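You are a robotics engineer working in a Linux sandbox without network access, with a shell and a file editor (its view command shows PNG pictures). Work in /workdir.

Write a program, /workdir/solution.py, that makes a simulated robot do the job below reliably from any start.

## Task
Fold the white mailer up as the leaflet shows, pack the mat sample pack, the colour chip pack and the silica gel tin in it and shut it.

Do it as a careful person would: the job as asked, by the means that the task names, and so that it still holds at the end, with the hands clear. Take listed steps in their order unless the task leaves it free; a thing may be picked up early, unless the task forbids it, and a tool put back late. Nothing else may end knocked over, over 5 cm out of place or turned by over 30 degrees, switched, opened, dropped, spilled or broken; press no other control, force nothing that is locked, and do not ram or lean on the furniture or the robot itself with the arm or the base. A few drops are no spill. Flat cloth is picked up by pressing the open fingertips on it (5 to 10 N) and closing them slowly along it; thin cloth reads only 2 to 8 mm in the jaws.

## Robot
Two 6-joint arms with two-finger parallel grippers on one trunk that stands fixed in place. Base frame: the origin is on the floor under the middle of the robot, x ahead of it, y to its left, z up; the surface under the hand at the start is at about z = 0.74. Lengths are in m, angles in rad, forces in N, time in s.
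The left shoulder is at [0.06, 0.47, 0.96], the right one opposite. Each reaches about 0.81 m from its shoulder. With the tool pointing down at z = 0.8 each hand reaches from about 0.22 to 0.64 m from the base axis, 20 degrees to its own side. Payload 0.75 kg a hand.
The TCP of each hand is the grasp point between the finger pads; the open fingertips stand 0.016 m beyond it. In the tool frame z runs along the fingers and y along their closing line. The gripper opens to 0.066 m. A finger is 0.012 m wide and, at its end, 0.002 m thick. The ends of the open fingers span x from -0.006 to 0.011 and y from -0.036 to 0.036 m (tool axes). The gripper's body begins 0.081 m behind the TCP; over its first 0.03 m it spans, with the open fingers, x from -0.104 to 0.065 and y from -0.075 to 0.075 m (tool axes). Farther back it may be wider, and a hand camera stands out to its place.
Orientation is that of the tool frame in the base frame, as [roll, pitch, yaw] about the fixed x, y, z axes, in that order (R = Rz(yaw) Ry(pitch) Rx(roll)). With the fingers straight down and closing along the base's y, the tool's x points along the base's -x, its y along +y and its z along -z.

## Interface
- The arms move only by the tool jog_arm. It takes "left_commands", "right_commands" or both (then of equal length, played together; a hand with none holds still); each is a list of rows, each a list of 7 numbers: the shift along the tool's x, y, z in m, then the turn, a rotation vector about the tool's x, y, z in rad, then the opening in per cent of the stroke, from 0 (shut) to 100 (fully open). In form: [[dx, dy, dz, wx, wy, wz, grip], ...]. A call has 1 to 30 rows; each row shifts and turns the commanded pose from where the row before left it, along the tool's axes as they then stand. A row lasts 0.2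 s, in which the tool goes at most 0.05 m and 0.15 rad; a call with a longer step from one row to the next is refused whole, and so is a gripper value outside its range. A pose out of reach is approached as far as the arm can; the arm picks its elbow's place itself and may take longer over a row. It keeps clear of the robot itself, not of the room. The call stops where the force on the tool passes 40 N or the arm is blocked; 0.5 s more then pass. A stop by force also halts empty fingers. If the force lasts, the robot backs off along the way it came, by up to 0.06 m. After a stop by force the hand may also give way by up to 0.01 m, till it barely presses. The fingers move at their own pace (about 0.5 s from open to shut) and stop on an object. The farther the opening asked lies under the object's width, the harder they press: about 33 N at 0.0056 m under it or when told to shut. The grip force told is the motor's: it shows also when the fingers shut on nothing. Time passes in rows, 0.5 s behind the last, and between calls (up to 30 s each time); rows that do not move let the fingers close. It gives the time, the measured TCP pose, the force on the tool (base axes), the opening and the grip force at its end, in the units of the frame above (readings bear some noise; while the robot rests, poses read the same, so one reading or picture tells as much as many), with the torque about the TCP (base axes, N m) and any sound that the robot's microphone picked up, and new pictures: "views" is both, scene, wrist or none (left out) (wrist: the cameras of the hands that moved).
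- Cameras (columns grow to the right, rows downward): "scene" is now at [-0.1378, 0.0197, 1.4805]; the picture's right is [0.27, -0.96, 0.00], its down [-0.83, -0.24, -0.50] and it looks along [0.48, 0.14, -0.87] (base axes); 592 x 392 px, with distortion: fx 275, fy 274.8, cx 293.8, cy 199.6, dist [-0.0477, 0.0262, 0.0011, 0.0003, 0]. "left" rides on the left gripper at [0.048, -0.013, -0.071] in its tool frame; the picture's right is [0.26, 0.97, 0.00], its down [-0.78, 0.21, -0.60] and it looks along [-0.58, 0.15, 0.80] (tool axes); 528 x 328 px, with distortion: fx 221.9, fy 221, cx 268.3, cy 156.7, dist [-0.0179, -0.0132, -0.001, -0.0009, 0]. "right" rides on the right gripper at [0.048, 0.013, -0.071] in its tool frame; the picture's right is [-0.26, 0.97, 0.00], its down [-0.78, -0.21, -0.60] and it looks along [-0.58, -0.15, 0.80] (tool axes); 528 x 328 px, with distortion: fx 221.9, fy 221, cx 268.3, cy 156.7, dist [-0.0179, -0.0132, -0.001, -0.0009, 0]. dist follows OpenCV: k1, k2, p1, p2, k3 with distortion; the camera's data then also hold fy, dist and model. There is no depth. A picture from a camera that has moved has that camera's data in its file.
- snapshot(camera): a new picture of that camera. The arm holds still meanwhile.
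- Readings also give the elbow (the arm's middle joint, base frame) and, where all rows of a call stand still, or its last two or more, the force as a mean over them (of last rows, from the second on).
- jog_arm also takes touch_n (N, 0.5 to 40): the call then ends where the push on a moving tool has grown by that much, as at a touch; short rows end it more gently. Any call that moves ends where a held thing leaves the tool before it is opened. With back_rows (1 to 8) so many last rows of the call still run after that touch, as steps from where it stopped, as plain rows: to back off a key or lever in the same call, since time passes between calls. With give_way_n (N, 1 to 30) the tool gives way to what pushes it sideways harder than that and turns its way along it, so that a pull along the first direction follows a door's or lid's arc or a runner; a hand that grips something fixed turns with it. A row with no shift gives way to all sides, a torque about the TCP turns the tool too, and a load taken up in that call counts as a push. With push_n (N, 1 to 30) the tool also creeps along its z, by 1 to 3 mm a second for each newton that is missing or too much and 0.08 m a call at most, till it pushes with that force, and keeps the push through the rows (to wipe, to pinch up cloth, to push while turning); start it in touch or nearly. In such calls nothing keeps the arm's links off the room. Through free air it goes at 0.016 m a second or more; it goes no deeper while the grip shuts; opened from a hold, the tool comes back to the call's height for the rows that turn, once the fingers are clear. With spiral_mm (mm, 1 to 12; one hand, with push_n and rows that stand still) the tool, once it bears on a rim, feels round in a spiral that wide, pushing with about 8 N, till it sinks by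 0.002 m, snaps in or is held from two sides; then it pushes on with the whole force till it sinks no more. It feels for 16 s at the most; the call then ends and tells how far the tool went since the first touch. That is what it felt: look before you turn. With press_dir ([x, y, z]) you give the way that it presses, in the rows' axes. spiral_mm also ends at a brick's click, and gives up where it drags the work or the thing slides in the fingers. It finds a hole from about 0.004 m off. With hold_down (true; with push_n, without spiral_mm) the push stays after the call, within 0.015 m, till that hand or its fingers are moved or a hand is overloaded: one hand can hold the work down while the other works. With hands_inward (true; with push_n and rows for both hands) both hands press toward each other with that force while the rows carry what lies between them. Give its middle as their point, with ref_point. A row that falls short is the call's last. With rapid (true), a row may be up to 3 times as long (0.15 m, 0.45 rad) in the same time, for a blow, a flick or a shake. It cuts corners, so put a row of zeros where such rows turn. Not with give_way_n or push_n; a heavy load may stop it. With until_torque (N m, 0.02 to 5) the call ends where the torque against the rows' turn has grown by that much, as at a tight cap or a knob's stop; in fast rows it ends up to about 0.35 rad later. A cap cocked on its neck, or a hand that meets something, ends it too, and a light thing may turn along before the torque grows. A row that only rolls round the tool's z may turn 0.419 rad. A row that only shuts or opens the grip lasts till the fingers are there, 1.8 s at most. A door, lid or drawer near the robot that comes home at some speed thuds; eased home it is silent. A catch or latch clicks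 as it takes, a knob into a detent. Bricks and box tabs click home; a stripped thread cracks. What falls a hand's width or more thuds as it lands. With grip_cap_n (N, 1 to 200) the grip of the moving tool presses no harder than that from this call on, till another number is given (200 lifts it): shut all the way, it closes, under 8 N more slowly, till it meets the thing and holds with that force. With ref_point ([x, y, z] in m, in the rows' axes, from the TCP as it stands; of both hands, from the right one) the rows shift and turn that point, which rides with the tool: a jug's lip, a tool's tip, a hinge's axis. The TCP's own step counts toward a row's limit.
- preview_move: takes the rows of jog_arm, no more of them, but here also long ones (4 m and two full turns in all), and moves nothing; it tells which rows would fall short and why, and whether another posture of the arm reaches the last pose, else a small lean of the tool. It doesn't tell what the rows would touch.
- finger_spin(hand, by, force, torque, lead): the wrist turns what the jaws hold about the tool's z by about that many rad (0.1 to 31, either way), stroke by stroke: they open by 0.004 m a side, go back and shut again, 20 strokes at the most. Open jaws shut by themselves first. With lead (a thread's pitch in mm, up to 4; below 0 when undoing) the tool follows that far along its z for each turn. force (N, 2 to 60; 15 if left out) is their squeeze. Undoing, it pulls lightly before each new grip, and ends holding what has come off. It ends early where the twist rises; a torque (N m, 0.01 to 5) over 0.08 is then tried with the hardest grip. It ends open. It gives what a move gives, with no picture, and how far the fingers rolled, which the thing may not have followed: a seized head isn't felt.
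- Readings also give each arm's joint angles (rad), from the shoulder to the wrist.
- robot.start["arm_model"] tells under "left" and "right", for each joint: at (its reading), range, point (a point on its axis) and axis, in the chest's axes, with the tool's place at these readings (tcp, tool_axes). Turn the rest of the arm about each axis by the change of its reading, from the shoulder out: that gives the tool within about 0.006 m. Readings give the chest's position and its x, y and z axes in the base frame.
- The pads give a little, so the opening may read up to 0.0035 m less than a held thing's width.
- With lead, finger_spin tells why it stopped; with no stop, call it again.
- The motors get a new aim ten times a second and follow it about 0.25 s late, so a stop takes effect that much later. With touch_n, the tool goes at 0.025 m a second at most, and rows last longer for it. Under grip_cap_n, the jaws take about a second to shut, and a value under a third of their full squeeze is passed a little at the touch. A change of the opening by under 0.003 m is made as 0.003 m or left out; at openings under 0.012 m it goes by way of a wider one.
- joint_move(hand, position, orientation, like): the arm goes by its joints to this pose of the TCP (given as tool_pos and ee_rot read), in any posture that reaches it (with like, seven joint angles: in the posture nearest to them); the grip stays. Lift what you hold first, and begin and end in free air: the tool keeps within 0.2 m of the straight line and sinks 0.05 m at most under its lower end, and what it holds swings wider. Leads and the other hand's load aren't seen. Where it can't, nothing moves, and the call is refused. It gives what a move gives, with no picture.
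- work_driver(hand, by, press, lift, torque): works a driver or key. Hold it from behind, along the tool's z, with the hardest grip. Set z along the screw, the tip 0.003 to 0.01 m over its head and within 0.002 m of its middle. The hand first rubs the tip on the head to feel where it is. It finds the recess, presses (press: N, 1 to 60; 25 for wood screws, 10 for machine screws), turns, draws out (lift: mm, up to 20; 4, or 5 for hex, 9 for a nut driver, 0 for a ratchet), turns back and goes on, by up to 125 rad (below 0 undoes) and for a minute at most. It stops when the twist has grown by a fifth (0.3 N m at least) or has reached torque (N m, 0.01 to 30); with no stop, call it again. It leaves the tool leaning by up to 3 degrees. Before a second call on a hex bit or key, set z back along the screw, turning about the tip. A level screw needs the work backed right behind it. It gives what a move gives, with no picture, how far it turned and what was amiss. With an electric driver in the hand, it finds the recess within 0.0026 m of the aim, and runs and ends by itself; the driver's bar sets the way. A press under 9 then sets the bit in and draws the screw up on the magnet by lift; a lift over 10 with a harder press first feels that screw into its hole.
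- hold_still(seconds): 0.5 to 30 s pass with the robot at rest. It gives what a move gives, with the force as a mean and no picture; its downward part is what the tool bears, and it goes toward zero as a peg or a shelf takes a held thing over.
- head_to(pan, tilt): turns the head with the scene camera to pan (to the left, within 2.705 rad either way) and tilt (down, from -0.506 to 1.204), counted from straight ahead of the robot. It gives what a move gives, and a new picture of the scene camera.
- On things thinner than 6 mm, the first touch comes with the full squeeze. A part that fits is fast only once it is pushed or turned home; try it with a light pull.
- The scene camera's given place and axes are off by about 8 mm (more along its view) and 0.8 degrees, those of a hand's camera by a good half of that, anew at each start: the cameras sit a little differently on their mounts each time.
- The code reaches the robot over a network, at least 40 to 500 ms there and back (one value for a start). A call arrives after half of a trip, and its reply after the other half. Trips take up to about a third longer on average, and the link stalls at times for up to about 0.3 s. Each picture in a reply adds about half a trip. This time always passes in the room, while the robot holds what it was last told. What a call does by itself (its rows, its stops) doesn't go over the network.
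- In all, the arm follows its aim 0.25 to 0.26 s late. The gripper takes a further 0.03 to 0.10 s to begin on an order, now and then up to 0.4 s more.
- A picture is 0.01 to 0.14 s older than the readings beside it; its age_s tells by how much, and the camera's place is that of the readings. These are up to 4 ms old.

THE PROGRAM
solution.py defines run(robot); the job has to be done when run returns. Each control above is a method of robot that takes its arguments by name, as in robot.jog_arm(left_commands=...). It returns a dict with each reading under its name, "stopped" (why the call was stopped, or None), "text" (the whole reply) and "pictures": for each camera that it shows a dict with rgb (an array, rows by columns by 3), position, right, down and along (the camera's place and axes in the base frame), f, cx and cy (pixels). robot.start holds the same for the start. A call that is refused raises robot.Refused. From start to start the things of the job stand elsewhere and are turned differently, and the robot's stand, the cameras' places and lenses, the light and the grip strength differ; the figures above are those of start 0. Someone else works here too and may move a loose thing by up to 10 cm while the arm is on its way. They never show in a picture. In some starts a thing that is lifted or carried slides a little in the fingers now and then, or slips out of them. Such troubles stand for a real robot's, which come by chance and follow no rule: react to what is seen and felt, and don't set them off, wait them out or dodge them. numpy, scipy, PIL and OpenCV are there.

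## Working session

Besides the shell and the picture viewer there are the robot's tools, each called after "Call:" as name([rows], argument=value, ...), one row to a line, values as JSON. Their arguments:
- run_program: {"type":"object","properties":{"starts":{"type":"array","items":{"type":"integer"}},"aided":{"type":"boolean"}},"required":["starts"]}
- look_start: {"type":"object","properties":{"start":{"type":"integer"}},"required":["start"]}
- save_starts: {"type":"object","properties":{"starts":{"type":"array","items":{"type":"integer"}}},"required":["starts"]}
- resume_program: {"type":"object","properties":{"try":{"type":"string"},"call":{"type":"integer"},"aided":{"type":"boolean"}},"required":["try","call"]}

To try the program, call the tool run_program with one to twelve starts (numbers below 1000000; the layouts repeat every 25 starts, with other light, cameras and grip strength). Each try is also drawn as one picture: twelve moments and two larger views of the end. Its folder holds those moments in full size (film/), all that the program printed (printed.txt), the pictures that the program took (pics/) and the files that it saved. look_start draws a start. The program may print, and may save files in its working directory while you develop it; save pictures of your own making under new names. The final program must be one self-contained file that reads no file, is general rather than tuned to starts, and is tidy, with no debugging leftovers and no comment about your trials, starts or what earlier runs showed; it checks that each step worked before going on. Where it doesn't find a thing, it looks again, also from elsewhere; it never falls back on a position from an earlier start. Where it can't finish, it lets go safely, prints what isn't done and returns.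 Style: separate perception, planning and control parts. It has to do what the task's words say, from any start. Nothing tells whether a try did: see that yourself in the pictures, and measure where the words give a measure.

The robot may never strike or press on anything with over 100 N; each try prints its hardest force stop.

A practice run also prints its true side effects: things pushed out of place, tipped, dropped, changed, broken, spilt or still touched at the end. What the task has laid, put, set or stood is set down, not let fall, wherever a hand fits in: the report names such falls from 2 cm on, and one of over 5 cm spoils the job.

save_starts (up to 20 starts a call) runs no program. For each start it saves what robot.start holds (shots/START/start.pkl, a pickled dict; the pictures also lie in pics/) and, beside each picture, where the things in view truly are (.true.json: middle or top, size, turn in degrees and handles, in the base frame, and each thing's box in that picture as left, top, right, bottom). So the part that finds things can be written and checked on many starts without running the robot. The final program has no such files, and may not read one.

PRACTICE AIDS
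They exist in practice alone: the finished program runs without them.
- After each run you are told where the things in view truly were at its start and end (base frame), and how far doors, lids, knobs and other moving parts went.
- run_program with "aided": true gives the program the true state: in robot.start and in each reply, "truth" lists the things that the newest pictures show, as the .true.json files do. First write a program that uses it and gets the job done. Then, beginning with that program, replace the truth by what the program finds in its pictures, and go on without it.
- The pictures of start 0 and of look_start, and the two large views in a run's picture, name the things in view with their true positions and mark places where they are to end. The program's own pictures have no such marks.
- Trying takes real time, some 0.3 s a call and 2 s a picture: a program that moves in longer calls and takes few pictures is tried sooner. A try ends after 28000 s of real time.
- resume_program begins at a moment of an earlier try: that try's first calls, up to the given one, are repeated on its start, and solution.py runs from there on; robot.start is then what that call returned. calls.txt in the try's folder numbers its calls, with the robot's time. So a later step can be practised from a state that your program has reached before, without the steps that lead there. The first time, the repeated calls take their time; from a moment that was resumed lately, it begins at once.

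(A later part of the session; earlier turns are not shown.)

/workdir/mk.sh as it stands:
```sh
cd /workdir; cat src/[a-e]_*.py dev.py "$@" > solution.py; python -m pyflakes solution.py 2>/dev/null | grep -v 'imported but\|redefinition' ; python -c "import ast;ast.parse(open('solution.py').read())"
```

```bash
cd /workdir && cat exp.py && wc -l src/*.py && grep -n "def persist" -A70 src/*.py | head -150
```

```text
STEPS=1; RESUME=('136_start202',33); BOTH=False
_go=Hands.go
def go(s,hand,*goals,**o):
    _go(s,hand,*goals,**o)
    if 'touch_n' in o:
        a=s.arms[hand]; g=goals[-1]
        for dz in range(0,26,3):
            _go(s,hand,g.but(-UP*dz*MM)); log('  goal',round(g.tip[2]*1000-dz,1),'pose',a.pose[0]*1000,a.force)
        _go(s,hand,g); raise Stop
Hands.go=go
   303 src/a_geometry.py
   570 src/b_perception.py
   221 src/c_control.py
   544 src/d_planning.py
   947 src/e_job.py
  2585 total
src/c_control.py:191:    def persist(self, hand, *goals, **options):
src/c_control.py-192-        """Go to goals, also if the card gives way between the jaws; that stop eases the other hand's hold."""
src/c_control.py-193-        hold = self.arms[OTHER[hand]].goal
src/c_control.py-194-        for slips in range(4):
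src/c_control.py-195-            with suppress(Slip):
src/c_control.py-196-                if slips:
src/c_control.py-197-                    self.go(OTHER[hand], hold)
src/c_control.py-198-                self.go(hand, *goals, **options)
src/c_control.py-199-                return
src/c_control.py-200-
src/c_control.py-201-    def settle(self, hand, within=1.0 * MM):
src/c_control.py-202-        """In free air, trim the joints' commands until the fingertips rest at their goal."""
src/c_control.py-203-        arm = self.arms[hand]
src/c_control.py-204-        for _ in range(3):
src/c_control.py-205-            if np.linalg.norm(arm.pose[0] - arm.goal.tip) < within:
src/c_control.py-206-                break
src/c_control.py-207-            arm.trim = arm.trim + 0.8 * np.clip(arm.aim - arm.joints, -0.015, 0.015)
src/c_control.py-208-            self.go(hand, arm.goal)
src/c_control.py-209-
src/c_control.py-210-    def wait(self, seconds):
src/c_control.py-211-        self.call('hold_still', seconds=seconds)
src/c_control.py-212-
src/c_control.py-213-    def picture(self, camera):
src/c_control.py-214-        return self.call('snapshot', camera=camera)['pictures'][camera]
src/c_control.py-215-
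src/c_control.py-216-    def look(self, hand):
src/c_control.py-217-        arm, picture = self.arms[hand], self.picture(hand)
src/c_control.py-218-        return self.calibration.view(hand, picture, arm.q, arm.seat(picture))
src/c_control.py-219-
src/c_control.py-220-    def look_from_head(self, pan, tilt):
src/c_control.py-221-        return View(self.call('head_to', pan=pan, tilt=tilt)['pictures']['scene'])
```

```bash
cd /workdir && sed -n 1,200p src/c_control.py
```

```text
# ======================================================================================
# Control
# ======================================================================================

GIVE = np.array([11, 2.6, 2.5, 12, 4, 30]) * 1e-3         # rad by which a joint yields to 1 N m
STICK = np.array([2.2, 3.2, 2.2, 2.4, 2.8, 2.2]) * 1e-3   # rad by which friction holds it back
GRIND = np.array([0, 1.25, 1.1, 0, 0, 0]) * 1e-3          # and how that grows per N m of load


def weight_torques(hand, q):
    _, tool, axes, points = linkage(hand, q)
    base, elbow, wrist = points[0], points[2], points[3]
    masses = np.array([0.79, 0.32, 0.41, 0.115, 0.65])
    centres = np.array([base + 0.72 * (elbow - base), elbow + 0.35 * (wrist - elbow),
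                        elbow + 0.85 * (wrist - elbow), wrist + 0.047 * tool[:, 2],
                        wrist + 0.1 * tool[:, 2] - 0.015 * tool[:, 0]])
    moments = np.cross(centres[None] - points[:, None], -9.81 * UP) * masses[None, :, None]
    return np.sum(np.einsum('jmk,jk->jm', moments, axes) * np.triu(np.ones((6, 5)), -1), 1)


class Goal:
    """Where the fingertips are to be, how far apart (None: as they are), and how they push."""

    def __init__(self, tip, axes, opening=None, push=(0.0, 0.0, 0.0)):
        self.tip, self.axes = np.array(tip, float), axes
        self.opening, self.push = opening, np.array(push, float)

    def but(self, shift=(0.0, 0.0, 0.0), **changes):
        values = dict(tip=self.tip + shift, axes=self.axes, opening=self.opening, push=self.push)
        return Goal(**(values | changes))


class Arm:
    """One arm's state, and the commands that make up for its sag, friction and offsets."""

    def __init__(self, hand, calibration):
        self.hand, self.calibration = hand, calibration
        self.goal = self.command = self.aim = None
        self.drag, self.effort, self.trim, self.bend = np.zeros(6), np.zeros(6), np.zeros(6), 1

    def read(self, reply):
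        self.tcp = np.array(reply[self.hand + '_tool_pos'], float)
        self.tool = Rotation.from_euler('xyz', reply[self.hand + '_ee_rot']).as_matrix()
        self.opening, self.force = reply[self.hand + '_opening'], np.array(reply[self.hand + '_contact_force'])
        self.torque = np.array(reply[self.hand + '_torque'])
        coarse = np.delete(reply[self.hand + '_joint angles'], 2)
        fine = inverse(self.hand, self.tcp, self.tool, np.copysign(1, coarse[4]))
        self.q = fine if fine is not None and np.abs(fine - coarse).max() < 0.012 else coarse

    @property
    def joints(self):
        return self.q + self.calibration.offsets[self.hand]

    @property
    def pose(self):
        """The fingertips' measured place and the tool's axes."""
        tcp, axes = forward(self.hand, self.joints)
        return tcp + axes @ TIP, axes

    def start_over(self):
        """After a stop of either hand, the motors hold the arm where it is, and it no longer pushes."""
        self.aim, self.drag, self.effort = self.joints, np.zeros(6), np.zeros(6)
        self.command = forward(self.hand, self.order(self.joints, np.zeros(3)))
        self.goal = self.goal and Goal(*self.pose, self.goal.opening)

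    def seat(self, picture):
        """The camera's given pose in the tool frame."""
        place, axes = given_pose(picture)
        return self.tool.T @ (place - self.tcp), self.tool.T @ axes

    def solve(self, goal):
        q = posture(self.hand, goal.tip, goal.axes, self.bend)
        if q is None:
            raise Trouble(f'the {self.hand} hand does not reach {np.round(goal.tip, 3)}')
        return q

    def order(self, q, push):
        """The joint command that brings the arm from its last aim to rest at q, pushing so."""
        tcp, tool, axes, points = linkage(self.hand, q)
        effort = np.cross(axes, tcp + tool @ TIP - points) @ push
        load = weight_torques(self.hand, q) - effort
        self.drag = np.clip(self.drag + (q - self.aim + GIVE * (effort - self.effort)) / 0.002, -1, 1)
        self.aim, self.effort = q, effort
        return (q - self.calibration.offsets[self.hand] + self.trim - GIVE * load
                + self.drag * (STICK + GRIND * np.abs(load)))

    def row_to(self, goal):
        """The jog row to a near goal. What exceeds a row's limits is left to the next one."""
        place, axes = forward(self.hand, self.order(self.solve(goal), goal.push))
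        shift, twist = self.command[1].T @ (place - self.command[0]), turn_of(self.command[1].T @ axes)
        share = min(1.0, 0.049 / (np.linalg.norm(shift) + 1e-9), 0.148 / (np.linalg.norm(twist) + 1e-9))
        shift, twist = shift * share, twist * share
        self.command = self.command[0] + self.command[1] @ shift, self.command[1] @ turn(twist)
        self.goal = goal
        return [*map(float, shift), *map(float, twist), float(np.clip(100 * goal.opening / STROKE, 0, 100))]


def between(start, end, share):
    return Goal(start.tip + share * (end.tip - start.tip),
                start.axes @ turn(share * turn_of(start.axes.T @ end.axes)),
                end.opening, start.push + share * (end.push - start.push))


class Refusal(Trouble):
    """The robot did not take a call, and nothing has moved."""


class Slip(Trouble):
    """What the jaws were closed on has given way or left them."""


class Hands:
    """Moves the two arms in true coordinates and takes the pictures."""

    def __init__(self, robot):
        self.robot, self.calibration = robot, Calibration()
        self.arms = {hand: Arm(hand, self.calibration) for hand in SIDE}
        self.clicks = 0
        self.take(robot.start)

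    def take(self, reply):
        if 'left_tool_pos' in reply:
            for arm in self.arms.values():
                arm.read(reply)
        self.clicks += reply.get('text', '').count('click')
        return reply

    def call(self, control, **arguments):
        try:
            return self.take(getattr(self.robot, control)(**arguments))
        except self.robot.Refused as refusal:
            raise Refusal(f'{control} was refused: {refusal}') from None

    def jump(self, hand, goal, bend):
        """Go through free air by the joints. This also makes the commanded pose known."""
        arm = self.arms[hand]
        arm.aim, arm.trim, arm.bend = arm.joints, np.zeros(6), bend
        q = arm.order(arm.solve(goal), goal.push)
        place, axes = forward(hand, q)
        reply = self.call('joint_move', hand=hand, position=place.tolist(), like=np.insert(q, 2, 0.0).tolist(),
                          orientation=Rotation.from_matrix(axes).as_euler('xyz').tolist())
        arm.command, arm.goal = (place, axes), goal.but(opening=arm.goal.opening if arm.goal else STROKE)
        self.check(reply, [hand])

    def check(self, reply, moved):
        if reply['stopped'] or 'approached as far' in reply['text']:
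            for hand in SIDE if reply['stopped'] else moved:
                self.arms[hand].start_over()
            kind = Slip if 'left the tool' in (reply['stopped'] or '') else Trouble
            raise kind(f'a move ended early: {reply["stopped"] or "out of reach"}')

    def move(self, paths, pace=0.025, **options):
        """Follow lists of goals on straight lines, both hands in step; pace is in metres a row."""
        last = {hand: self.arms[hand].goal for hand in paths}
        steps = {hand: [] for hand in paths}
        for index in range(max(map(len, paths.values()))):
            ends = {hand: path[min(index, len(path) - 1)] for hand, path in paths.items()}
            ends = {hand: end.but(opening=last[hand].opening) if end.opening is None else end
                    for hand, end in ends.items()}
            length = max(max(np.linalg.norm(end.tip - last[hand].tip) / pace,
                             np.linalg.norm(turn_of(last[hand].axes.T @ end.axes)) / min(0.11, 8 * pace),
                             np.linalg.norm(end.push - last[hand].push) / 4) for hand, end in ends.items())
            for hand, end in ends.items():
                steps[hand] += [between(last[hand], end, share) for share in spaced(0, 1, 1 / max(length, 1))]
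            last = ends
        for hand, goals in steps.items():
            postures = [self.arms[hand].aim] + [self.arms[hand].solve(goal) for goal in goals]
            if np.abs(np.diff(postures, axis=0)).max() > 0.9:
                raise Trouble(f'the {hand} wrist would have to turn over')
        rows = {hand: [self.arms[hand].row_to(goal) for goal in goals] for hand, goals in steps.items()}
        for first in range(0, len(next(iter(rows.values()))), 30):
            reply = self.call('jog_arm', **{hand + '_commands': rows[hand][first:first + 30] for hand in rows},
                              **options)
            self.check(reply, rows)

    def go(self, hand, *goals, **options):
        self.move({hand: list(goals)}, **options)

    def creep(self, hand, *goals, pace=0.008):
        """Go to near goals one by one, so that the arm and the card come to rest at each."""
        for goal in goals:
            self.persist(hand, goal, pace=pace)

    def work(self, hand, *goals, **options):
        """Go to goals and stay at each for a moment, so that the jaws get there too."""
        for goal in goals:
            self.persist(hand, goal, goal, goal, **options)

    def persist(self, hand, *goals, **options):
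        """Go to goals, also if the card gives way between the jaws; that stop eases the other hand's hold."""
        hold = self.arms[OTHER[hand]].goal
        for slips in range(4):
            with suppress(Slip):
                if slips:
                    self.go(OTHER[hand], hold)
                self.go(hand, *goals, **options)
                return
```

```bash
cd /workdir && grep -n "persist" src/*.py && grep -n "^def \|^class \|    def " src/e_job.py
```

```text
src/c_control.py:184:            self.persist(hand, goal, pace=pace)
src/c_control.py:189:            self.persist(hand, goal, goal, goal, **options)
src/c_control.py:191:    def persist(self, hand, *goals, **options):
13:class Workplace:
14:    def __init__(self, robot):
24:    def obstacles(self, hand):
29:    def travel(self, hand, goal, *onward, load=0.0):
44:    def park(self, *hands):
50:    def approach(self, hand, goals, *onward, pace=0.01):
57:    def bear_down(self, force, *hands, inward=np.zeros(3)):
64:    def hold(self, hand, place, axes, force, opening=0.0):
73:    def release(self, *hands, height=0.06):
79:    def let_go(self):
94:    def look_from(self, hand, target, *outlook):
104:    def find_box(self):
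115:    def calibrate(self, count):
139:    def look_over(self):
145:    def note_table(self, view):
154:    def locate(self, shapes):
161:    def survey(self, *shapes):
183:    def note_wall(self, wall):
188:    def sight(self, hand):
199:    def look_down(self, hand, target, distance, azimuth=105, elevation=100):
203:    def pack_views(self, name):
211:    def look_at_pack(self, hand, name):
222:    def seek_pack(self, name):
237:    def stack_top(self):
241:    def look_into_box(self, hand, name):
247:    def check_packed(self, hand, name):
254:def nearer_hand(pack):
264:def surroundings(work, hand, pack):
270:def pick_up(work, hand, name, target, steepest):
294:def check_grip(arm, pack):
299:def carry(work, hand, pack, over):
310:def drag(work, name):
328:def set_aside(work, name, area):
348:def put_in(work, name):
377:def tamp(work, hand):
391:def recover(work, name):
395:    def on_table():
416:def slide(work, target):
438:def grip_wall(work, s, height):
447:def leave_wall(work, s):
454:def shift_by_wall(work, target, *sides):
469:def pinch_up(work, hand, name, place, azimuth, tilt, squeeze):
515:def reach(work, stroke):
523:def overbend(work, stroke, seconds, leave):
532:def prop_back(work):
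546:def stood_up(box, wall):
550:def raise_front(work):
564:def raise_back(work):
577:def hold_for_side(work, s):
583:def turn_ears_in(work, s, walls):
598:def square_walls(work, walls):
616:def raise_side(work, s):
626:def roll_side(work, s):
667:def swing_lid(work, held, free, seconds):
687:def turn_wings_in(work):
691:    def both(goals_at, **options):
694:    def way(s):
720:def hold_by_ridge(work):
729:def leave_ridge(work):
734:def bend_tuck(work):
754:def lift_lid(work):
770:def shut_lid(work):
784:def press_lid(work):
801:class Job:
806:    def __init__(self, robot):
810:    def steps(self):
827:    def leeway(self):
838:    def arranging(self):
853:    def folding(self):
864:    def raising(self):
875:    def locking(self):
892:    def clearing_lid(self):
897:    def packing(self):
903:    def shutting(self):
918:    def attempt(self, name, step):
933:    def do(self):
942:def run(robot):
```

```bash
cd /workdir && sed -n 13,92p src/e_job.py && sed -n 465,576p src/e_job.py
```

```text
class Workplace:
    def __init__(self, robot):
        self.hands = Hands(robot)
        self.arms = self.hands.arms
        self.box, self.bounds = None, np.array([[0.66, -0.4], [0.66, 0.4]])
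        self.packs, self.packed, self.upright, self.locked = {}, {}, set(), set()
        self.overview, self.calibrated, self.lost = None, 0, False
        self.holder = self.just_measured = self.loading = None

    # ------------------------------------------------------------------------------ moving

    def obstacles(self, hand):
        other = self.arms[OTHER[hand]]
        return np.vstack([hand_cloud(other.hand, *other.pose, other.opening), leaflet_cloud(self.bounds)]
                         + ([self.box.cloud()] if self.box else []))

    def travel(self, hand, goal, *onward, load=0.0):
        """Bring a hand through free air to a goal, in a posture that suits the goals after it."""
        arm = self.arms[hand]
        travel, (bend, room) = Travel(hand, arm.opening, self.obstacles(hand), load), choose_bend(hand, [goal, *onward])
        if room < 0:
            raise Trouble(f'the {hand} hand does not reach all the way')
        for detour in (False, True):
            try:
                for station, station_bend in travel.plan(arm.joints, goal, bend, detour):
                    self.hands.jump(hand, station, station_bend)
                return
            except Refusal:
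                if detour:
                    raise

    def park(self, *hands):
        for hand in hands or SIDE:
            arm = self.arms[hand]
            if arm.goal is None or np.linalg.norm(arm.pose[0] - parked(hand).tip) > 0.02:
                self.travel(hand, parked(hand))

    def approach(self, hand, goals, *onward, pace=0.01):
        """Travel to the first goal, set the jaws there, and feel along the others up to the last."""
        self.travel(hand, *goals, *onward)
        self.hands.go(hand, goals[0], *goals[:-1], pace=pace)
        self.hands.settle(hand, 1.3 * MM)
        self.hands.go(hand, goals[-1], pace=0.007)

    def bear_down(self, force, *hands, inward=np.zeros(3)):
        """Press with about that force from where the fingertips come to rest."""
        self.holder = hands[0]
        for share in (0.5, 1.0):
            self.hands.move({hand: [self.arms[hand].goal.but(tip=self.arms[hand].pose[0],
                                                             push=share * (inward - UP * force))] for hand in hands})

    def hold(self, hand, place, axes, force, opening=0.0):
        """Hold the blank down with one hand's fingertips."""
        path = pressing(self.box.at([*place, CARD]), axes, opening)
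        above = path[0].but(UP * 0.06)
        self.travel(hand, above, *path)
        self.hands.go(hand, above, above, path[0], pace=0.015)
        self.hands.go(hand, *path, pace=0.01)
        self.bear_down(force, hand)

    def release(self, *hands, height=0.06):
        """Ease off where the fingertips are, then lift them."""
        eased = {hand: self.arms[hand].goal.but(tip=self.arms[hand].pose[0], push=np.zeros(3)) for hand in hands}
        self.hands.move({hand: [goal, goal.but(UP * 0.006), goal.but(UP * height)] for hand, goal in eased.items()},
                        pace=0.015)

    def let_go(self):
        """From wherever a step broke off: ease off, open the jaws and draw the hands back, the holding one last."""
        for hand in sorted(SIDE, key=lambda hand: hand == self.holder):
            arm = self.arms[hand]
            if arm.goal is None or arm.pose[0][2] > TABLE + 0.23:
                continue
            eased = Goal(*arm.pose, arm.goal.opening)
            loose = eased.but(opening=STROKE) if arm.opening > 2 * MM else eased
            back = loose.but(-0.03 * loose.axes[:, 2])
            for goal in (eased, loose, back, back.but(-0.03 * loose.axes[:, 2] + UP * 0.03)):
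                with suppress(Trouble):
                    self.hands.go(hand, goal, goal, pace=0.012, grip_cap_n=200)

    # ------------------------------------------------------------------ looking at the mailer


# ---------------------------------------------------------------------------- the walls

def pinch_up(work, hand, name, place, azimuth, tilt, squeeze):
    """Start a fold: one finger bears on the card, the other grips the flap's edge and tilts it up.

    The jaws are kept from closing so far that the first finger could wedge itself into the crease.
    """
    arm, hands, panel = work.arms[hand], work.hands, PANELS[name]
    edge = np.max(panel.outline @ panel.outward[:2])
    span, narrow = (edge - panel.outward[:2] @ place) * MM, (edge - panel.outward @ panel.pivot - 0.9) * MM
    work.park(OTHER[hand])
    for look in (True, False):
        foot, upright = work.box.at([*place, CARD]), work.box.tool(azimuth, 90)
        outward = work.box.axes @ panel.outward
        landing = pinching(foot + UP * 2.7 * MM, outward, upright, -5.0, STROKE)
        if look:
            work.travel(hand, landing.but(UP * 0.06), landing, pinching(foot, outward, upright, tilt, span))
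            hands.go(hand, landing.but(UP * 0.06))
            work.sight(hand)
    hands.go(hand, landing.but(UP * 0.03), landing.but(UP * 0.005), pace=0.008)
    hands.settle(hand)
    hands.go(hand, landing.but(-UP * 1.5 * MM), pace=0.004)
    work.bear_down(31.0, hand)
    pressed = arm.goal
    for slant in np.arange(-4.4, 1.5, 0.5):
        hands.go(hand, pressed.but(-UP * np.radians(slant + 5) * STROKE / 2,
                                   axes=pinching(foot, outward, upright, slant, STROKE).axes))
        if arm.torque @ np.cross(outward, UP) < -0.35:
            break
    foot = foot + arm.pose[0] - pinching(foot, outward, upright, slant, STROKE).tip
    push = pressed.push - 2.5 * outward
    shut = pinching(foot, outward, upright, slant, span).but(opening=narrow, push=push)
    hands.go(hand, shut, shut, shut, grip_cap_n=squeeze)
    gripped = arm.opening
    foot = foot + arm.pose[0] - pinching(foot, outward, upright, slant, gripped).tip
    if narrow + 0.5 * MM < gripped < STROKE - 0.6 * MM:
        with suppress(Trouble):
            hands.go(hand, *[pinching(foot, outward, upright, angle, gripped).but(opening=narrow, push=push)
                             for angle in spaced(slant, tilt, 3)], pace=0.008)
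            hands.wait(15)
    widening = arm.goal.axes[:, 1] * finger_toward(arm.goal.axes, outward) * (STROKE - arm.opening) / 2
    opened = arm.goal.but(tip=arm.pose[0] + widening, push=-UP * 3, opening=STROKE)
    hands.go(hand, opened, grip_cap_n=200)
    clear = opened.but(-0.012 * opened.axes[:, 2], push=np.zeros(3))
    hands.go(hand, clear, clear.but(UP * 0.06), pace=0.012)
    work.survey(work.box.folded({name: 0.47 * tilt}), work.box)


def reach(work, stroke):
    way_in = stroke.way_in()
    work.travel(stroke.hand, *way_in, *stroke.goals)
    work.hands.go(stroke.hand, *way_in[:-1], pace=0.01)
    work.hands.settle(stroke.hand, 1.5 * MM)
    work.hands.go(stroke.hand, way_in[-1], pace=0.008)


def overbend(work, stroke, seconds, leave):
    """Bend a crease well past its place and hold it there, so that it springs back to near its place."""
    work.hands.creep(stroke.hand, *stroke.goals)
    work.hands.wait(seconds)
    back = stroke.way_back()
    work.hands.go(stroke.hand, *back, *[back[-1].but(work.box.axes @ shift * MM) for shift in leave], pace=0.015)
    work.box = work.box.folded({stroke.crease: resting(stroke.folds[-1])})


def prop_back(work):
    """Rock the blank by its front flap, slip a finger under the lid, and raise the back wall part way."""
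    box = work.box
    work.park('right')
    work.hold('left', (-45, -100), box.tool(0, 62, -90), 8)
    stroke = back_stroke(box, max(9, box.folds['back'] - 4), 86)
    reach(work, stroke)
    work.release('left')
    work.hold('left', (-30, -15), box.tool(30, 70, 90), 20)
    overbend(work, stroke, 10, [(90, 5, 0), (90, 5, 60)])
    work.release('left')
    work.survey(box.folded({'back': 44, 'lid': box.folds['lid'] + 7}), box)


def stood_up(box, wall):
    return box.folded({wall: 89, wall + ' ear+': -18, wall + ' ear-': -18})


def raise_front(work):
    """Scoop the front wall half way up, which may shift the blank; from there, overbend it."""
    box, scoop = work.box, work.box.folds['front'] < 35
    work.park('right')
    work.hold('left', (-30, 12) if scoop else (-55, 31), box.tool(0, 55, 0), 21)
    stroke = (front_stroke(box, box.folds['front'], 95, 28) if scoop
              else front_stroke(box, min(box.folds['front'] - 5, 70), OVERBENT, 45))
    reach(work, stroke)
    overbend(work, stroke, 3 if scoop else 20, [(0, -5, 60)])
    work.release('left')
    work.survey(work.box if scoop else stood_up(box, 'front'), box)
    work.note_wall('front')


def raise_back(work):
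    """Raise the back wall by the lid; once it stands, overbend it."""
    box, low = work.box, work.box.folds['back'] < 62
    work.park('right')
    work.hold('left', (-145, -25), box.tool(15, 52, -45), 31)
    stroke = back_stroke(box, box.folds['back'] - 4, 148) if low else back_press(box, box.folds['back'] - 4)
    reach(work, stroke)
    overbend(work, stroke, 3 if low else 20, [(90, 10, 0), (90, 10, 50)] if low else [(5, 15, 0), (70, 15, 20)])
    work.release('left')
    work.survey(box.folded({'back': 75, 'lid': box.folds['lid'] + 7}) if low else stood_up(box, 'back'), box)
    work.note_wall('back')
```

```bash
cd /workdir && echo "MAXFAIL=8" > exp.py && sh mk.sh exp.py
```

```text
(no output)
```

Call:
run_program(starts=[202,300,301,303,307,309,312,313,315,316,317,319], aided=true)

```text
start 202: the program ran to its end; ended at 1972 s after 1133 calls; force stops 0; side effects: none; picture: runs/139_start202/film.png
truly, at the start (base frame, m): white mailer middle [0.324, -0.12, 0.741], turned -132.0 degrees; mat sample pack middle [0.402, -0.416, 0.748], turned 45.0 degrees; white mailer inside top [0.327, -0.123, 0.743], turned -132.0 degrees; colour chip pack middle [0.425, 0.288, 0.748], turned -54.0 degrees; silica gel tin middle [0.511, 0.147, 0.748], turned -39.0 degrees; white mailer left front ear middle [0.341, 0.022, 0.741], turned to -0.0 degrees (shut 90.0, open 0.0); white mailer front wall middle [0.262, -0.065, 0.741], turned to 0.0 degrees (shut 90.0, open 0.0); white mailer back wall middle [0.386, -0.175, 0.741], turned to -0.0 degrees (shut 90.0, open 0.0); white mailer right outer wall middle [0.238, -0.216, 0.741], turned to -0.0 degrees (shut 90.0, open 0.0); white mailer right back ear middle [0.307, -0.262,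 0.741], turned to 0.0 degrees (shut 90.0, open 0.0); white mailer left outer wall middle [0.41, -0.023, 0.741], turned to -0.0 degrees (shut 90.0, open 0.0); white mailer left wall top middle [0.432, 0.002, 0.741], turned to 0.0 degrees (shut 90.0, open 0.0); white mailer right wall top middle [0.216, -0.242, 0.741], turned to 0.0 degrees (shut 90.0, open 0.0); white mailer left inner wall middle [0.454, 0.027, 0.741], turned to 0.0 degrees (shut 90.0, open 0.0); white mailer right front ear middle [0.185, -0.154, 0.741], turned to -0.0 degrees (shut 90.0, open 0.0); white mailer lid middle [0.447, -0.229, 0.741], turned to -0.0 degrees (shut 90.0, open 0.0)
truly, at the end (base frame, m): white mailer right wall top middle [0.418, -0.105, 0.802], turned to 92.4 degrees (shut 90.0, open 0.0); white mailer left wall top middle [0.417, 0.085, 0.803], turned to 89.5 degrees (shut 90.0, open 0.0); white mailer right outer wall middle [0.418, -0.109, 0.772], turned to 89.6 degrees (shut 90.0, open 0.0); white mailer left front ear middle [0.387, 0.085, 0.771], turned to 89.4 degrees (shut 90.0, open 0.0); white mailer right inner wall middle [0.418, -0.102, 0.772], turned to 86.9 degrees (shut 90.0, open 0.0); white mailer left outer wall middle [0.417, 0.088, 0.772], turned to 89.5 degrees (shut 90.0, open 0.0); white mailer left inner wall middle [0.417, 0.081, 0.773], turned to 89.9 degrees (shut 90.0, open 0.0); white mailer left lid wing middle [0.418, 0.077, 0.778], turned to 89.0 degrees (shut 90.0, open 0.0)
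truly, parts that move: white mailer left front ear turns from 90 (shut) to 0 (open) degrees: -0 at the start, -20.8 to 132.5 on the way, 89.4 at the end; white mailer front wall turns from 90 (shut) to 0 (open) degrees: 0 at the start, 0 to 143.8 on the way, 89.2 at the end; white mailer back wall turns from 90 (shut) to 0 (open) degrees: -0 at the start, -0.4 to 147.9 on the way, 91.2 at the end; white mailer right outer wall turns from 90 (shut) to 0 (open) degrees: -0 at the start, -0.1 to 90.4 on the way, 89.6 at the end; white mailer right back ear turns from 90 (shut) to 0 (open) degrees: 0 at the start, -27.8 to 140 on the way, 89.5 at the end; white mailer left outer wall turns from 90 (shut) to 0 (open) degrees: -0 at the start, -0.2 to 90.6 on the way, 89.5 at the end; white mailer left wall top turns from 90 (shut) to 0 (open) degrees: 0 at the start, 0 to 94.5 on the way, 89.5 at the end; white mailer right wall top turns from 90 (shut) to 0 (open) degrees: 0 at the start, -0.2 to 98.7 on the way, 92.4 at the end
Could not raise the back wall: the right hand does not reach all the way.

start 300: the program ran to its end; ended at 2132 s after 1206 calls; force stops 0; side effects: none; picture: runs/139_start300/film.png
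truly, at the start (base frame, m): white mailer middle [0.358, 0.015, 0.741], turned -119.0 degrees; mat sample pack middle [0.509, -0.293, 0.748], turned -3.0 degrees; white mailer inside top [0.362, 0.013, 0.743], turned -119.0 degrees; colour chip pack middle [0.315, 0.342, 0.748], turned 50.0 degrees; silica gel tin middle [0.536, 0.235, 0.748], turned -117.0 degrees; white mailer right outer wall middle [0.295, -0.097, 0.741], turned to -0.0 degrees (shut 90.0, open 0.0); white mailer right back ear middle [0.371, -0.128, 0.741], turned to 0.0 degrees (shut 90.0, open 0.0); white mailer right wall top middle [0.278, -0.127, 0.741], turned to 0.0 degrees (shut 90.0, open 0.0); white mailer left front ear middle [0.345, 0.158, 0.741], turned to -0.0 degrees (shut 90.0, open 0.0); white mailer back wall middle [0.431, -0.026, 0.741], turned to -0.0 degrees (shut 90.0, open 0.0); white mailer right inner wall middle [0.262, -0.156, 0.741], turned to 0.0 degrees (shut 90.0, open 0.0); white mailer right front ear middle [0.229, -0.048, 0.741], turned to -0.0 degrees (shut 90.0, open 0.0); white mailer left wall top middle [0.438, 0.157, 0.741], turned to 0.0 degrees (shut 90.0, open 0.0); white mailer left outer wall middle [0.421, 0.128, 0.741], turned to -0.0 degrees (shut 90.0, open 0.0); white mailer left inner wall middle [0.454, 0.186, 0.741], turned to 0.0 degrees (shut 90.0, open 0.0); white mailer right lid wing middle [0.448, -0.161, 0.741], turned to 0.0 degrees (shut 90.0, open 0.0)
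truly, at the end (base frame, m): white mailer left wall top middle [0.414, 0.094, 0.802], turned to 90.6 degrees (shut 90.0, open 0.0); white mailer right wall top middle [0.407, -0.096, 0.802], turned to 93.3 degrees (shut 90.0, open 0.0); white mailer left front ear middle [0.384, 0.095, 0.771], turned to 89.4 degrees (shut 90.0, open 0.0); white mailer left outer wall middle [0.414, 0.098, 0.772], turned to 89.5 degrees (shut 90.0, open 0.0); white mailer right inner wall middle [0.407, -0.092, 0.772], turned to 86.0 degrees (shut 90.0, open 0.0); white mailer left lid wing middle [0.415, 0.086, 0.778], turned to 89.0 degrees (shut 90.0, open 0.0)
truly, parts that move: white mailer right outer wall turns from 90 (shut) to 0 (open) degrees: -0 at the start, -0.2 to 90.4 on the way, 89.6 at the end; white mailer right back ear turns from 90 (shut) to 0 (open) degrees: 0 at the start, -29.1 to 142.1 on the way, 89.5 at the end; white mailer right wall top turns from 90 (shut) to 0 (open) degrees: 0 at the start, 0 to 98.5 on the way, 93.3 at the end; white mailer left front ear turns from 90 (shut) to 0 (open) degrees: -0 at the start, -27.9 to 127.1 on the way, 89.4 at the end; white mailer back wall turns from 90 (shut) to 0 (open) degrees: -0 at the start, -0.3 to 148.5 on the way, 91.2 at the end; white mailer right inner wall turns from 90 (shut) to 0 (open) degrees: 0 at the start, 0 to 107.6 on the way, 86 at the end; white mailer right front ear turns from 90 (shut) to 0 (open) degrees: -0 at the start, -27.9 to 137.4 on the way, 89.5 at the end; white mailer left wall top turns from 90 (shut) to 0 (open) degrees: 0 at the start, -0.6 to 97.5 on the way, 90.6 at the end
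Could not raise the back wall: the right hand does not reach all the way.

start 301: the program ran to its end; ended at 2271 s after 1149 calls; force stops 1, the hardest at 40 N; side effects: none; picture: runs/139_start301/film.png
truly, at the start (base frame, m): white mailer middle [0.471, 0.023, 0.741], turned 69.0 degrees; mat sample pack middle [0.342, -0.341, 0.748], turned -159.0 degrees; white mailer inside top [0.467, 0.024, 0.743], turned 69.0 degrees; colour chip pack middle [0.38, 0.337, 0.748], turned 89.0 degrees; silica gel tin middle [0.606, 0.306, 0.748], turned -153.0 degrees; white mailer right lid wing middle [0.356, 0.184, 0.741], turned to 0.0 degrees (shut 90.0, open 0.0); white mailer right back ear middle [0.437, 0.162, 0.741], turned to 0.0 degrees (shut 90.0, open 0.0); white mailer right inner wall middle [0.541, 0.206, 0.741], turned to 0.0 degrees (shut 90.0, open 0.0); white mailer right wall top middle [0.529, 0.175, 0.741], turned to 0.0 degrees (shut 90.0, open 0.0); white mailer right outer wall middle [0.517, 0.144, 0.741], turned to -0.0 degrees (shut 90.0, open 0.0); white mailer left lid wing middle [0.278, -0.021, 0.741], turned to 0.0 degrees (shut 90.0, open 0.0); white mailer left back ear middle [0.353, -0.058, 0.741], turned to 0.0 degrees (shut 90.0, open 0.0); white mailer lid middle [0.317, 0.081, 0.741], turned to -0.0 degrees (shut 90.0, open 0.0); white mailer back wall middle [0.393, 0.052, 0.741], turned to -0.0 degrees (shut 90.0, open 0.0); white mailer left wall top middle [0.413, -0.129, 0.741], turned to 0.0 degrees (shut 90.0, open 0.0); white mailer left inner wall middle [0.402, -0.16, 0.741], turned to 0.0 degrees (shut 90.0, open 0.0)
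truly, at the end (base frame, m): white mailer right wall top middle [0.432, -0.104, 0.802], turned to 93.7 degrees (shut 90.0, open 0.0); white mailer left wall top middle [0.418, 0.085, 0.803], turned to 90.4 degrees (shut 90.0, open 0.0); white mailer right inner wall middle [0.432, -0.101, 0.772], turned to 85.7 degrees (shut 90.0, open 0.0); white mailer left outer wall middle [0.418, 0.089, 0.772], turned to 89.5 degrees (shut 90.0, open 0.0); white mailer left lid wing middle [0.42, 0.078, 0.778], turned to 88.9 degrees (shut 90.0, open 0.0)
truly, parts that move: white mailer right lid wing turns from 90 (shut) to 0 (open) degrees: 0 at the start, 0 to 97 on the way, 89 at the end; white mailer right back ear turns from 90 (shut) to 0 (open) degrees: 0 at the start, -27.8 to 141.7 on the way, 89.5 at the end; white mailer right inner wall turns from 90 (shut) to 0 (open) degrees: 0 at the start, 0 to 109.5 on the way, 85.7 at the end; white mailer right wall top turns from 90 (shut) to 0 (open) degrees: 0 at the start, 0 to 98.3 on the way, 93.7 at the end; white mailer right outer wall turns from 90 (shut) to 0 (open) degrees: -0 at the start, -0.2 to 90.4 on the way, 89.6 at the end; white mailer left lid wing turns from 90 (shut) to 0 (open) degrees: 0 at the start, -1.2 to 95.4 on the way, 88.9 at the end; white mailer left back ear turns from 90 (shut) to 0 (open) degrees: 0 at the start, -27.8 to 137.5 on the way, 89.5 at the end; white mailer lid turns from 90 (shut) to 0 (open) degrees: -0 at the start, -61.2 to 91.5 on the way, 91.5 at the end
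Could not slide the mailer to its place: a move ended early: stopped in row 17 (left hand): the force on the tool passed its limit at 40 N (the readings are from after the stop); the commanded pose is now the measured one.

start 303: the program ran to its end; ended at 2513 s after 1239 calls; force stops 0; side effects: none; picture: runs/139_start303/film.png
truly, at the start (base frame, m): white mailer middle [0.395, 0.149, 0.741], turned 96.0 degrees; mat sample pack middle [0.427, -0.337, 0.748], turned 158.0 degrees; white mailer inside top [0.391, 0.149, 0.743], turned 96.0 degrees; colour chip pack middle [0.317, 0.409, 0.748], turned -133.0 degrees; silica gel tin middle [0.507, 0.401, 0.748], turned 135.0 degrees; white mailer left back ear middle [0.326, 0.023, 0.741], turned to 0.0 degrees (shut 90.0, open 0.0); white mailer right wall top middle [0.378, 0.311, 0.741], turned to 0.0 degrees (shut 90.0, open 0.0); white mailer right inner wall middle [0.375, 0.344, 0.741], turned to 0.0 degrees (shut 90.0, open 0.0); white mailer left lid wing middle [0.243, 0.023, 0.741], turned to 0.0 degrees (shut 90.0, open 0.0); white mailer right outer wall middle [0.382, 0.278, 0.741], turned to -0.0 degrees (shut 90.0, open 0.0); white mailer right back ear middle [0.302, 0.258, 0.741], turned to 0.0 degrees (shut 90.0, open 0.0); white mailer left outer wall middle [0.408, 0.021, 0.741], turned to -0.0 degrees (shut 90.0, open 0.0); white mailer back wall middle [0.312, 0.141, 0.741], turned to -0.0 degrees (shut 90.0, open 0.0); white mailer left wall top middle [0.412, -0.013, 0.741], turned to 0.0 degrees (shut 90.0, open 0.0); white mailer lid middle [0.231, 0.132, 0.741], turned to -0.0 degrees (shut 90.0, open 0.0); white mailer right front ear middle [0.464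, 0.275, 0.741], turned to -0.0 degrees (shut 90.0, open 0.0)
truly, at the end (base frame, m): white mailer left wall top middle [0.413, 0.097, 0.803], turned to 88.7 degrees (shut 90.0, open 0.0); white mailer right wall top middle [0.414, -0.094, 0.802], turned to 93.2 degrees (shut 90.0, open 0.0); white mailer left front ear middle [0.383, 0.096, 0.771], turned to 89.4 degrees (shut 90.0, open 0.0); white mailer left outer wall middle [0.413, 0.1, 0.772], turned to 89.5 degrees (shut 90.0, open 0.0); white mailer right outer wall middle [0.414, -0.097, 0.772], turned to 89.6 degrees (shut 90.0, open 0.0); white mailer left inner wall middle [0.413, 0.093, 0.773], turned to 90.6 degrees (shut 90.0, open 0.0); white mailer right inner wall middle [0.414, -0.09, 0.772], turned to 86.1 degrees (shut 90.0, open 0.0); white mailer left lid wing middle [0.415, 0.089, 0.778], turned to 89.0 degrees (shut 90.0, open 0.0)
truly, parts that move: white mailer left back ear turns from 90 (shut) to 0 (open) degrees: 0 at the start, -28.3 to 135 on the way, 89.5 at the end; white mailer right wall top turns from 90 (shut) to 0 (open) degrees: 0 at the start, -0.7 to 98.6 on the way, 93.2 at the end; white mailer right inner wall turns from 90 (shut) to 0 (open) degrees: 0 at the start, 0 to 110.9 on the way, 86.1 at the end; white mailer left lid wing turns from 90 (shut) to 0 (open) degrees: 0 at the start, 0 to 96.3 on the way, 89 at the end; white mailer right outer wall turns from 90 (shut) to 0 (open) degrees: -0 at the start, -0.1 to 90.4 on the way, 89.6 at the end; white mailer right back ear turns from 90 (shut) to 0 (open) degrees: 0 at the start, -28.3 to 141 on the way, 89.5 at the end; white mailer left outer wall turns from 90 (shut) to 0 (open) degrees: -0 at the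 start, -0.2 to 90.5 on the way, 89.5 at the end; white mailer back wall turns from 90 (shut) to 0 (open) degrees: -0 at the start, -0.4 to 148.3 on the way, 91.2 at the end

start 307: the program ran to its end; ended at 2091 s after 1103 calls; force stops 0; side effects: none; picture: runs/139_start307/film.png
truly, at the start (base frame, m): white mailer middle [0.354, 0.041, 0.741], turned -92.0 degrees; mat sample pack middle [0.621, -0.254, 0.748], turned 118.0 degrees; white mailer inside top [0.358, 0.041, 0.743], turned -92.0 degrees; colour chip pack middle [0.417, 0.331, 0.748], turned -97.0 degrees; silica gel tin middle [0.554, 0.305, 0.748], turned -56.0 degrees; white mailer left inner wall middle [0.36, 0.237, 0.741], turned to 0.0 degrees (shut 90.0, open 0.0); white mailer left wall top middle [0.359, 0.204, 0.741], turned to 0.0 degrees (shut 90.0, open 0.0); white mailer left outer wall middle [0.358, 0.17, 0.741], turned to -0.0 degrees (shut 90.0, open 0.0); white mailer left front ear middle [0.276, 0.161, 0.741], turned to -0.0 degrees (shut 90.0, open 0.0); white mailer left back ear middle [0.439, 0.156, 0.741], turned to 0.0 degrees (shut 90.0, open 0.0); white mailer right front ear middle [0.269, -0.075, 0.741], turned to -0.0 degrees (shut 90.0, open 0.0); white mailer right outer wall middle [0.351, -0.088, 0.741], turned to -0.0 degrees (shut 90.0, open 0.0); white mailer right wall top middle [0.35, -0.122, 0.741], turned to 0.0 degrees (shut 90.0, open 0.0); white mailer front wall middle [0.272, 0.043, 0.741], turned to -0.0 degrees (shut 90.0, open 0.0); white mailer right inner wall middle [0.349, -0.155, 0.741], turned to 0.0 degrees (shut 90.0, open 0.0); white mailer right back ear middle [0.433, -0.079, 0.741], turned to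 0.0 degrees (shut 90.0, open 0.0)
truly, at the end (base frame, m): white mailer left wall top middle [0.404, 0.104, 0.803], turned to 84.3 degrees (shut 90.0, open 0.0); white mailer left front ear middle [0.374, 0.102, 0.771], turned to 89.5 degrees (shut 90.0, open 0.0); white mailer right wall top middle [0.416, -0.086, 0.803], turned to 84.3 degrees (shut 90.0, open 0.0); white mailer left outer wall middle [0.404, 0.108, 0.772], turned to 89.6 degrees (shut 90.0, open 0.0); white mailer left inner wall middle [0.404, 0.1, 0.773], turned to 95.0 degrees (shut 90.0, open 0.0); white mailer left lid wing middle [0.405, 0.097, 0.778], turned to 89.0 degrees (shut 90.0, open 0.0); white mailer right outer wall middle [0.416, -0.089, 0.772], turned to 89.6 degrees (shut 90.0, open 0.0); white mailer right inner wall middle [0.415, -0.082, 0.773], turned to 95.0 degrees (shut 90.0, open 0.0)
truly, parts that move: white mailer left inner wall turns from 90 (shut) to 0 (open) degrees: 0 at the start, 0 to 111.3 on the way, 95 at the end; white mailer left wall top turns from 90 (shut) to 0 (open) degrees: 0 at the start, 0 to 92.2 on the way, 84.3 at the end; white mailer left outer wall turns from 90 (shut) to 0 (open) degrees: -0 at the start, -0.2 to 90.7 on the way, 89.6 at the end; white mailer left front ear turns from 90 (shut) to 0 (open) degrees: -0 at the start, -22.5 to 132 on the way, 89.5 at the end; white mailer left back ear turns from 90 (shut) to 0 (open) degrees: 0 at the start, -27.7 to 137.6 on the way, 89.5 at the end; white mailer right front ear turns from 90 (shut) to 0 (open) degrees: -0 at the start, -22.5 to 138.9 on the way, 89.5 at the end; white mailer right outer wall turns from 90 (shut) to 0 (open) degrees: -0 at the start, -0.1 to 90.4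 on the way, 89.6 at the end; white mailer right wall top turns from 90 (shut) to 0 (open) degrees: 0 at the start, -0.2 to 98.3 on the way, 84.3 at the end
Could not set aside the mat sample pack: the mat sample pack cannot be gripped where it lies.

start 309: the program ran to its end; ended at 2187 s after 1247 calls; force stops 0; side effects: none; picture: runs/139_start309/film.png
truly, at the start (base frame, m): white mailer middle [0.319, -0.071, 0.741], turned -99.0 degrees; mat sample pack middle [0.496, -0.332, 0.748], turned 89.0 degrees; white mailer inside top [0.323, -0.071, 0.743], turned -99.0 degrees; colour chip pack middle [0.458, 0.301, 0.748], turned 87.0 degrees; silica gel tin middle [0.563, 0.183, 0.748], turned 127.0 degrees; white mailer left wall top middle [0.346, 0.09, 0.741], turned to 0.0 degrees (shut 90.0, open 0.0); white mailer left inner wall middle [0.351, 0.123, 0.741], turned to 0.0 degrees (shut 90.0, open 0.0); white mailer left outer wall middle [0.34, 0.057, 0.741], turned to -0.0 degrees (shut 90.0, open 0.0); white mailer left front ear middle [0.258, 0.059, 0.741], turned to -0.0 degrees (shut 90.0, open 0.0); white mailer left back ear middle [0.419, 0.032, 0.741], turned to 0.0 degrees (shut 90.0, open 0.0); white mailer left lid wing middle [0.499, 0.01, 0.741], turned to 0.0 degrees (shut 90.0, open 0.0); white mailer right outer wall middle [0.298, -0.198, 0.741], turned to -0.0 degrees (shut 90.0, open 0.0); white mailer front wall middle [0.237, -0.057, 0.741], turned to -0.0 degrees (shut 90.0, open 0.0); white mailer right back ear middle [0.38, -0.2, 0.741], turned to 0.0 degrees (shut 90.0, open 0.0); white mailer right wall top middle [0.292, -0.231, 0.741], turned to 0.0 degrees (shut 90.0, open 0.0);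 white mailer back wall middle [0.401, -0.084, 0.741], turned to -0.0 degrees (shut 90.0, open 0.0)
truly, at the end (base frame, m): white mailer right wall top middle [0.432, -0.1, 0.802], turned to 92.5 degrees (shut 90.0, open 0.0); white mailer left wall top middle [0.421, 0.091, 0.803], turned to 81.1 degrees (shut 90.0, open 0.0); white mailer left front ear middle [0.391, 0.089, 0.771], turned to 89.5 degrees (shut 90.0, open 0.0); white mailer right outer wall middle [0.433, -0.103, 0.772], turned to 89.6 degrees (shut 90.0, open 0.0); white mailer left outer wall middle [0.421, 0.094, 0.772], turned to 89.6 degrees (shut 90.0, open 0.0); white mailer right inner wall middle [0.432, -0.096, 0.772], turned to 86.9 degrees (shut 90.0, open 0.0); white mailer left inner wall middle [0.421, 0.087, 0.774], turned to 98.2 degrees (shut 90.0, open 0.0); white mailer left lid wing middle [0.423, 0.083, 0.778], turned to 88.9 degrees (shut 90.0, open 0.0)
truly, parts that move: white mailer left wall top turns from 90 (shut) to 0 (open) degrees: 0 at the start, 0 to 97.6 on the way, 81.1 at the end; white mailer left inner wall turns from 90 (shut) to 0 (open) degrees: 0 at the start, 0 to 111.2 on the way, 98.2 at the end; white mailer left outer wall turns from 90 (shut) to 0 (open) degrees: -0 at the start, -0.2 to 90.5 on the way, 89.6 at the end; white mailer left front ear turns from 90 (shut) to 0 (open) degrees: -0 at the start, -29.3 to 134.8 on the way, 89.5 at the end; white mailer left back ear turns from 90 (shut) to 0 (open) degrees: 0 at the start, -27.8 to 139.5 on the way, 89.5 at the end; white mailer left lid wing turns from 90 (shut) to 0 (open) degrees: 0 at the start, -0.3 to 95.3 on the way, 88.9 at the end; white mailer right outer wall turns from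 90 (shut) to 0 (open) degrees: -0 at the start, -0.1 to 90.4 on the way, 89.6 at the end; white mailer front wall turns from 90 (shut) to 0 (open) degrees: -0 at the start, -0 to 147.3 on the way, 89.3 at the end
Could not bend the lid back: the right hand does not reach all the way.

start 312: the program ran to its end; ended at 2399 s after 1209 calls; force stops 0; side effects: none; picture: runs/139_start312/film.png
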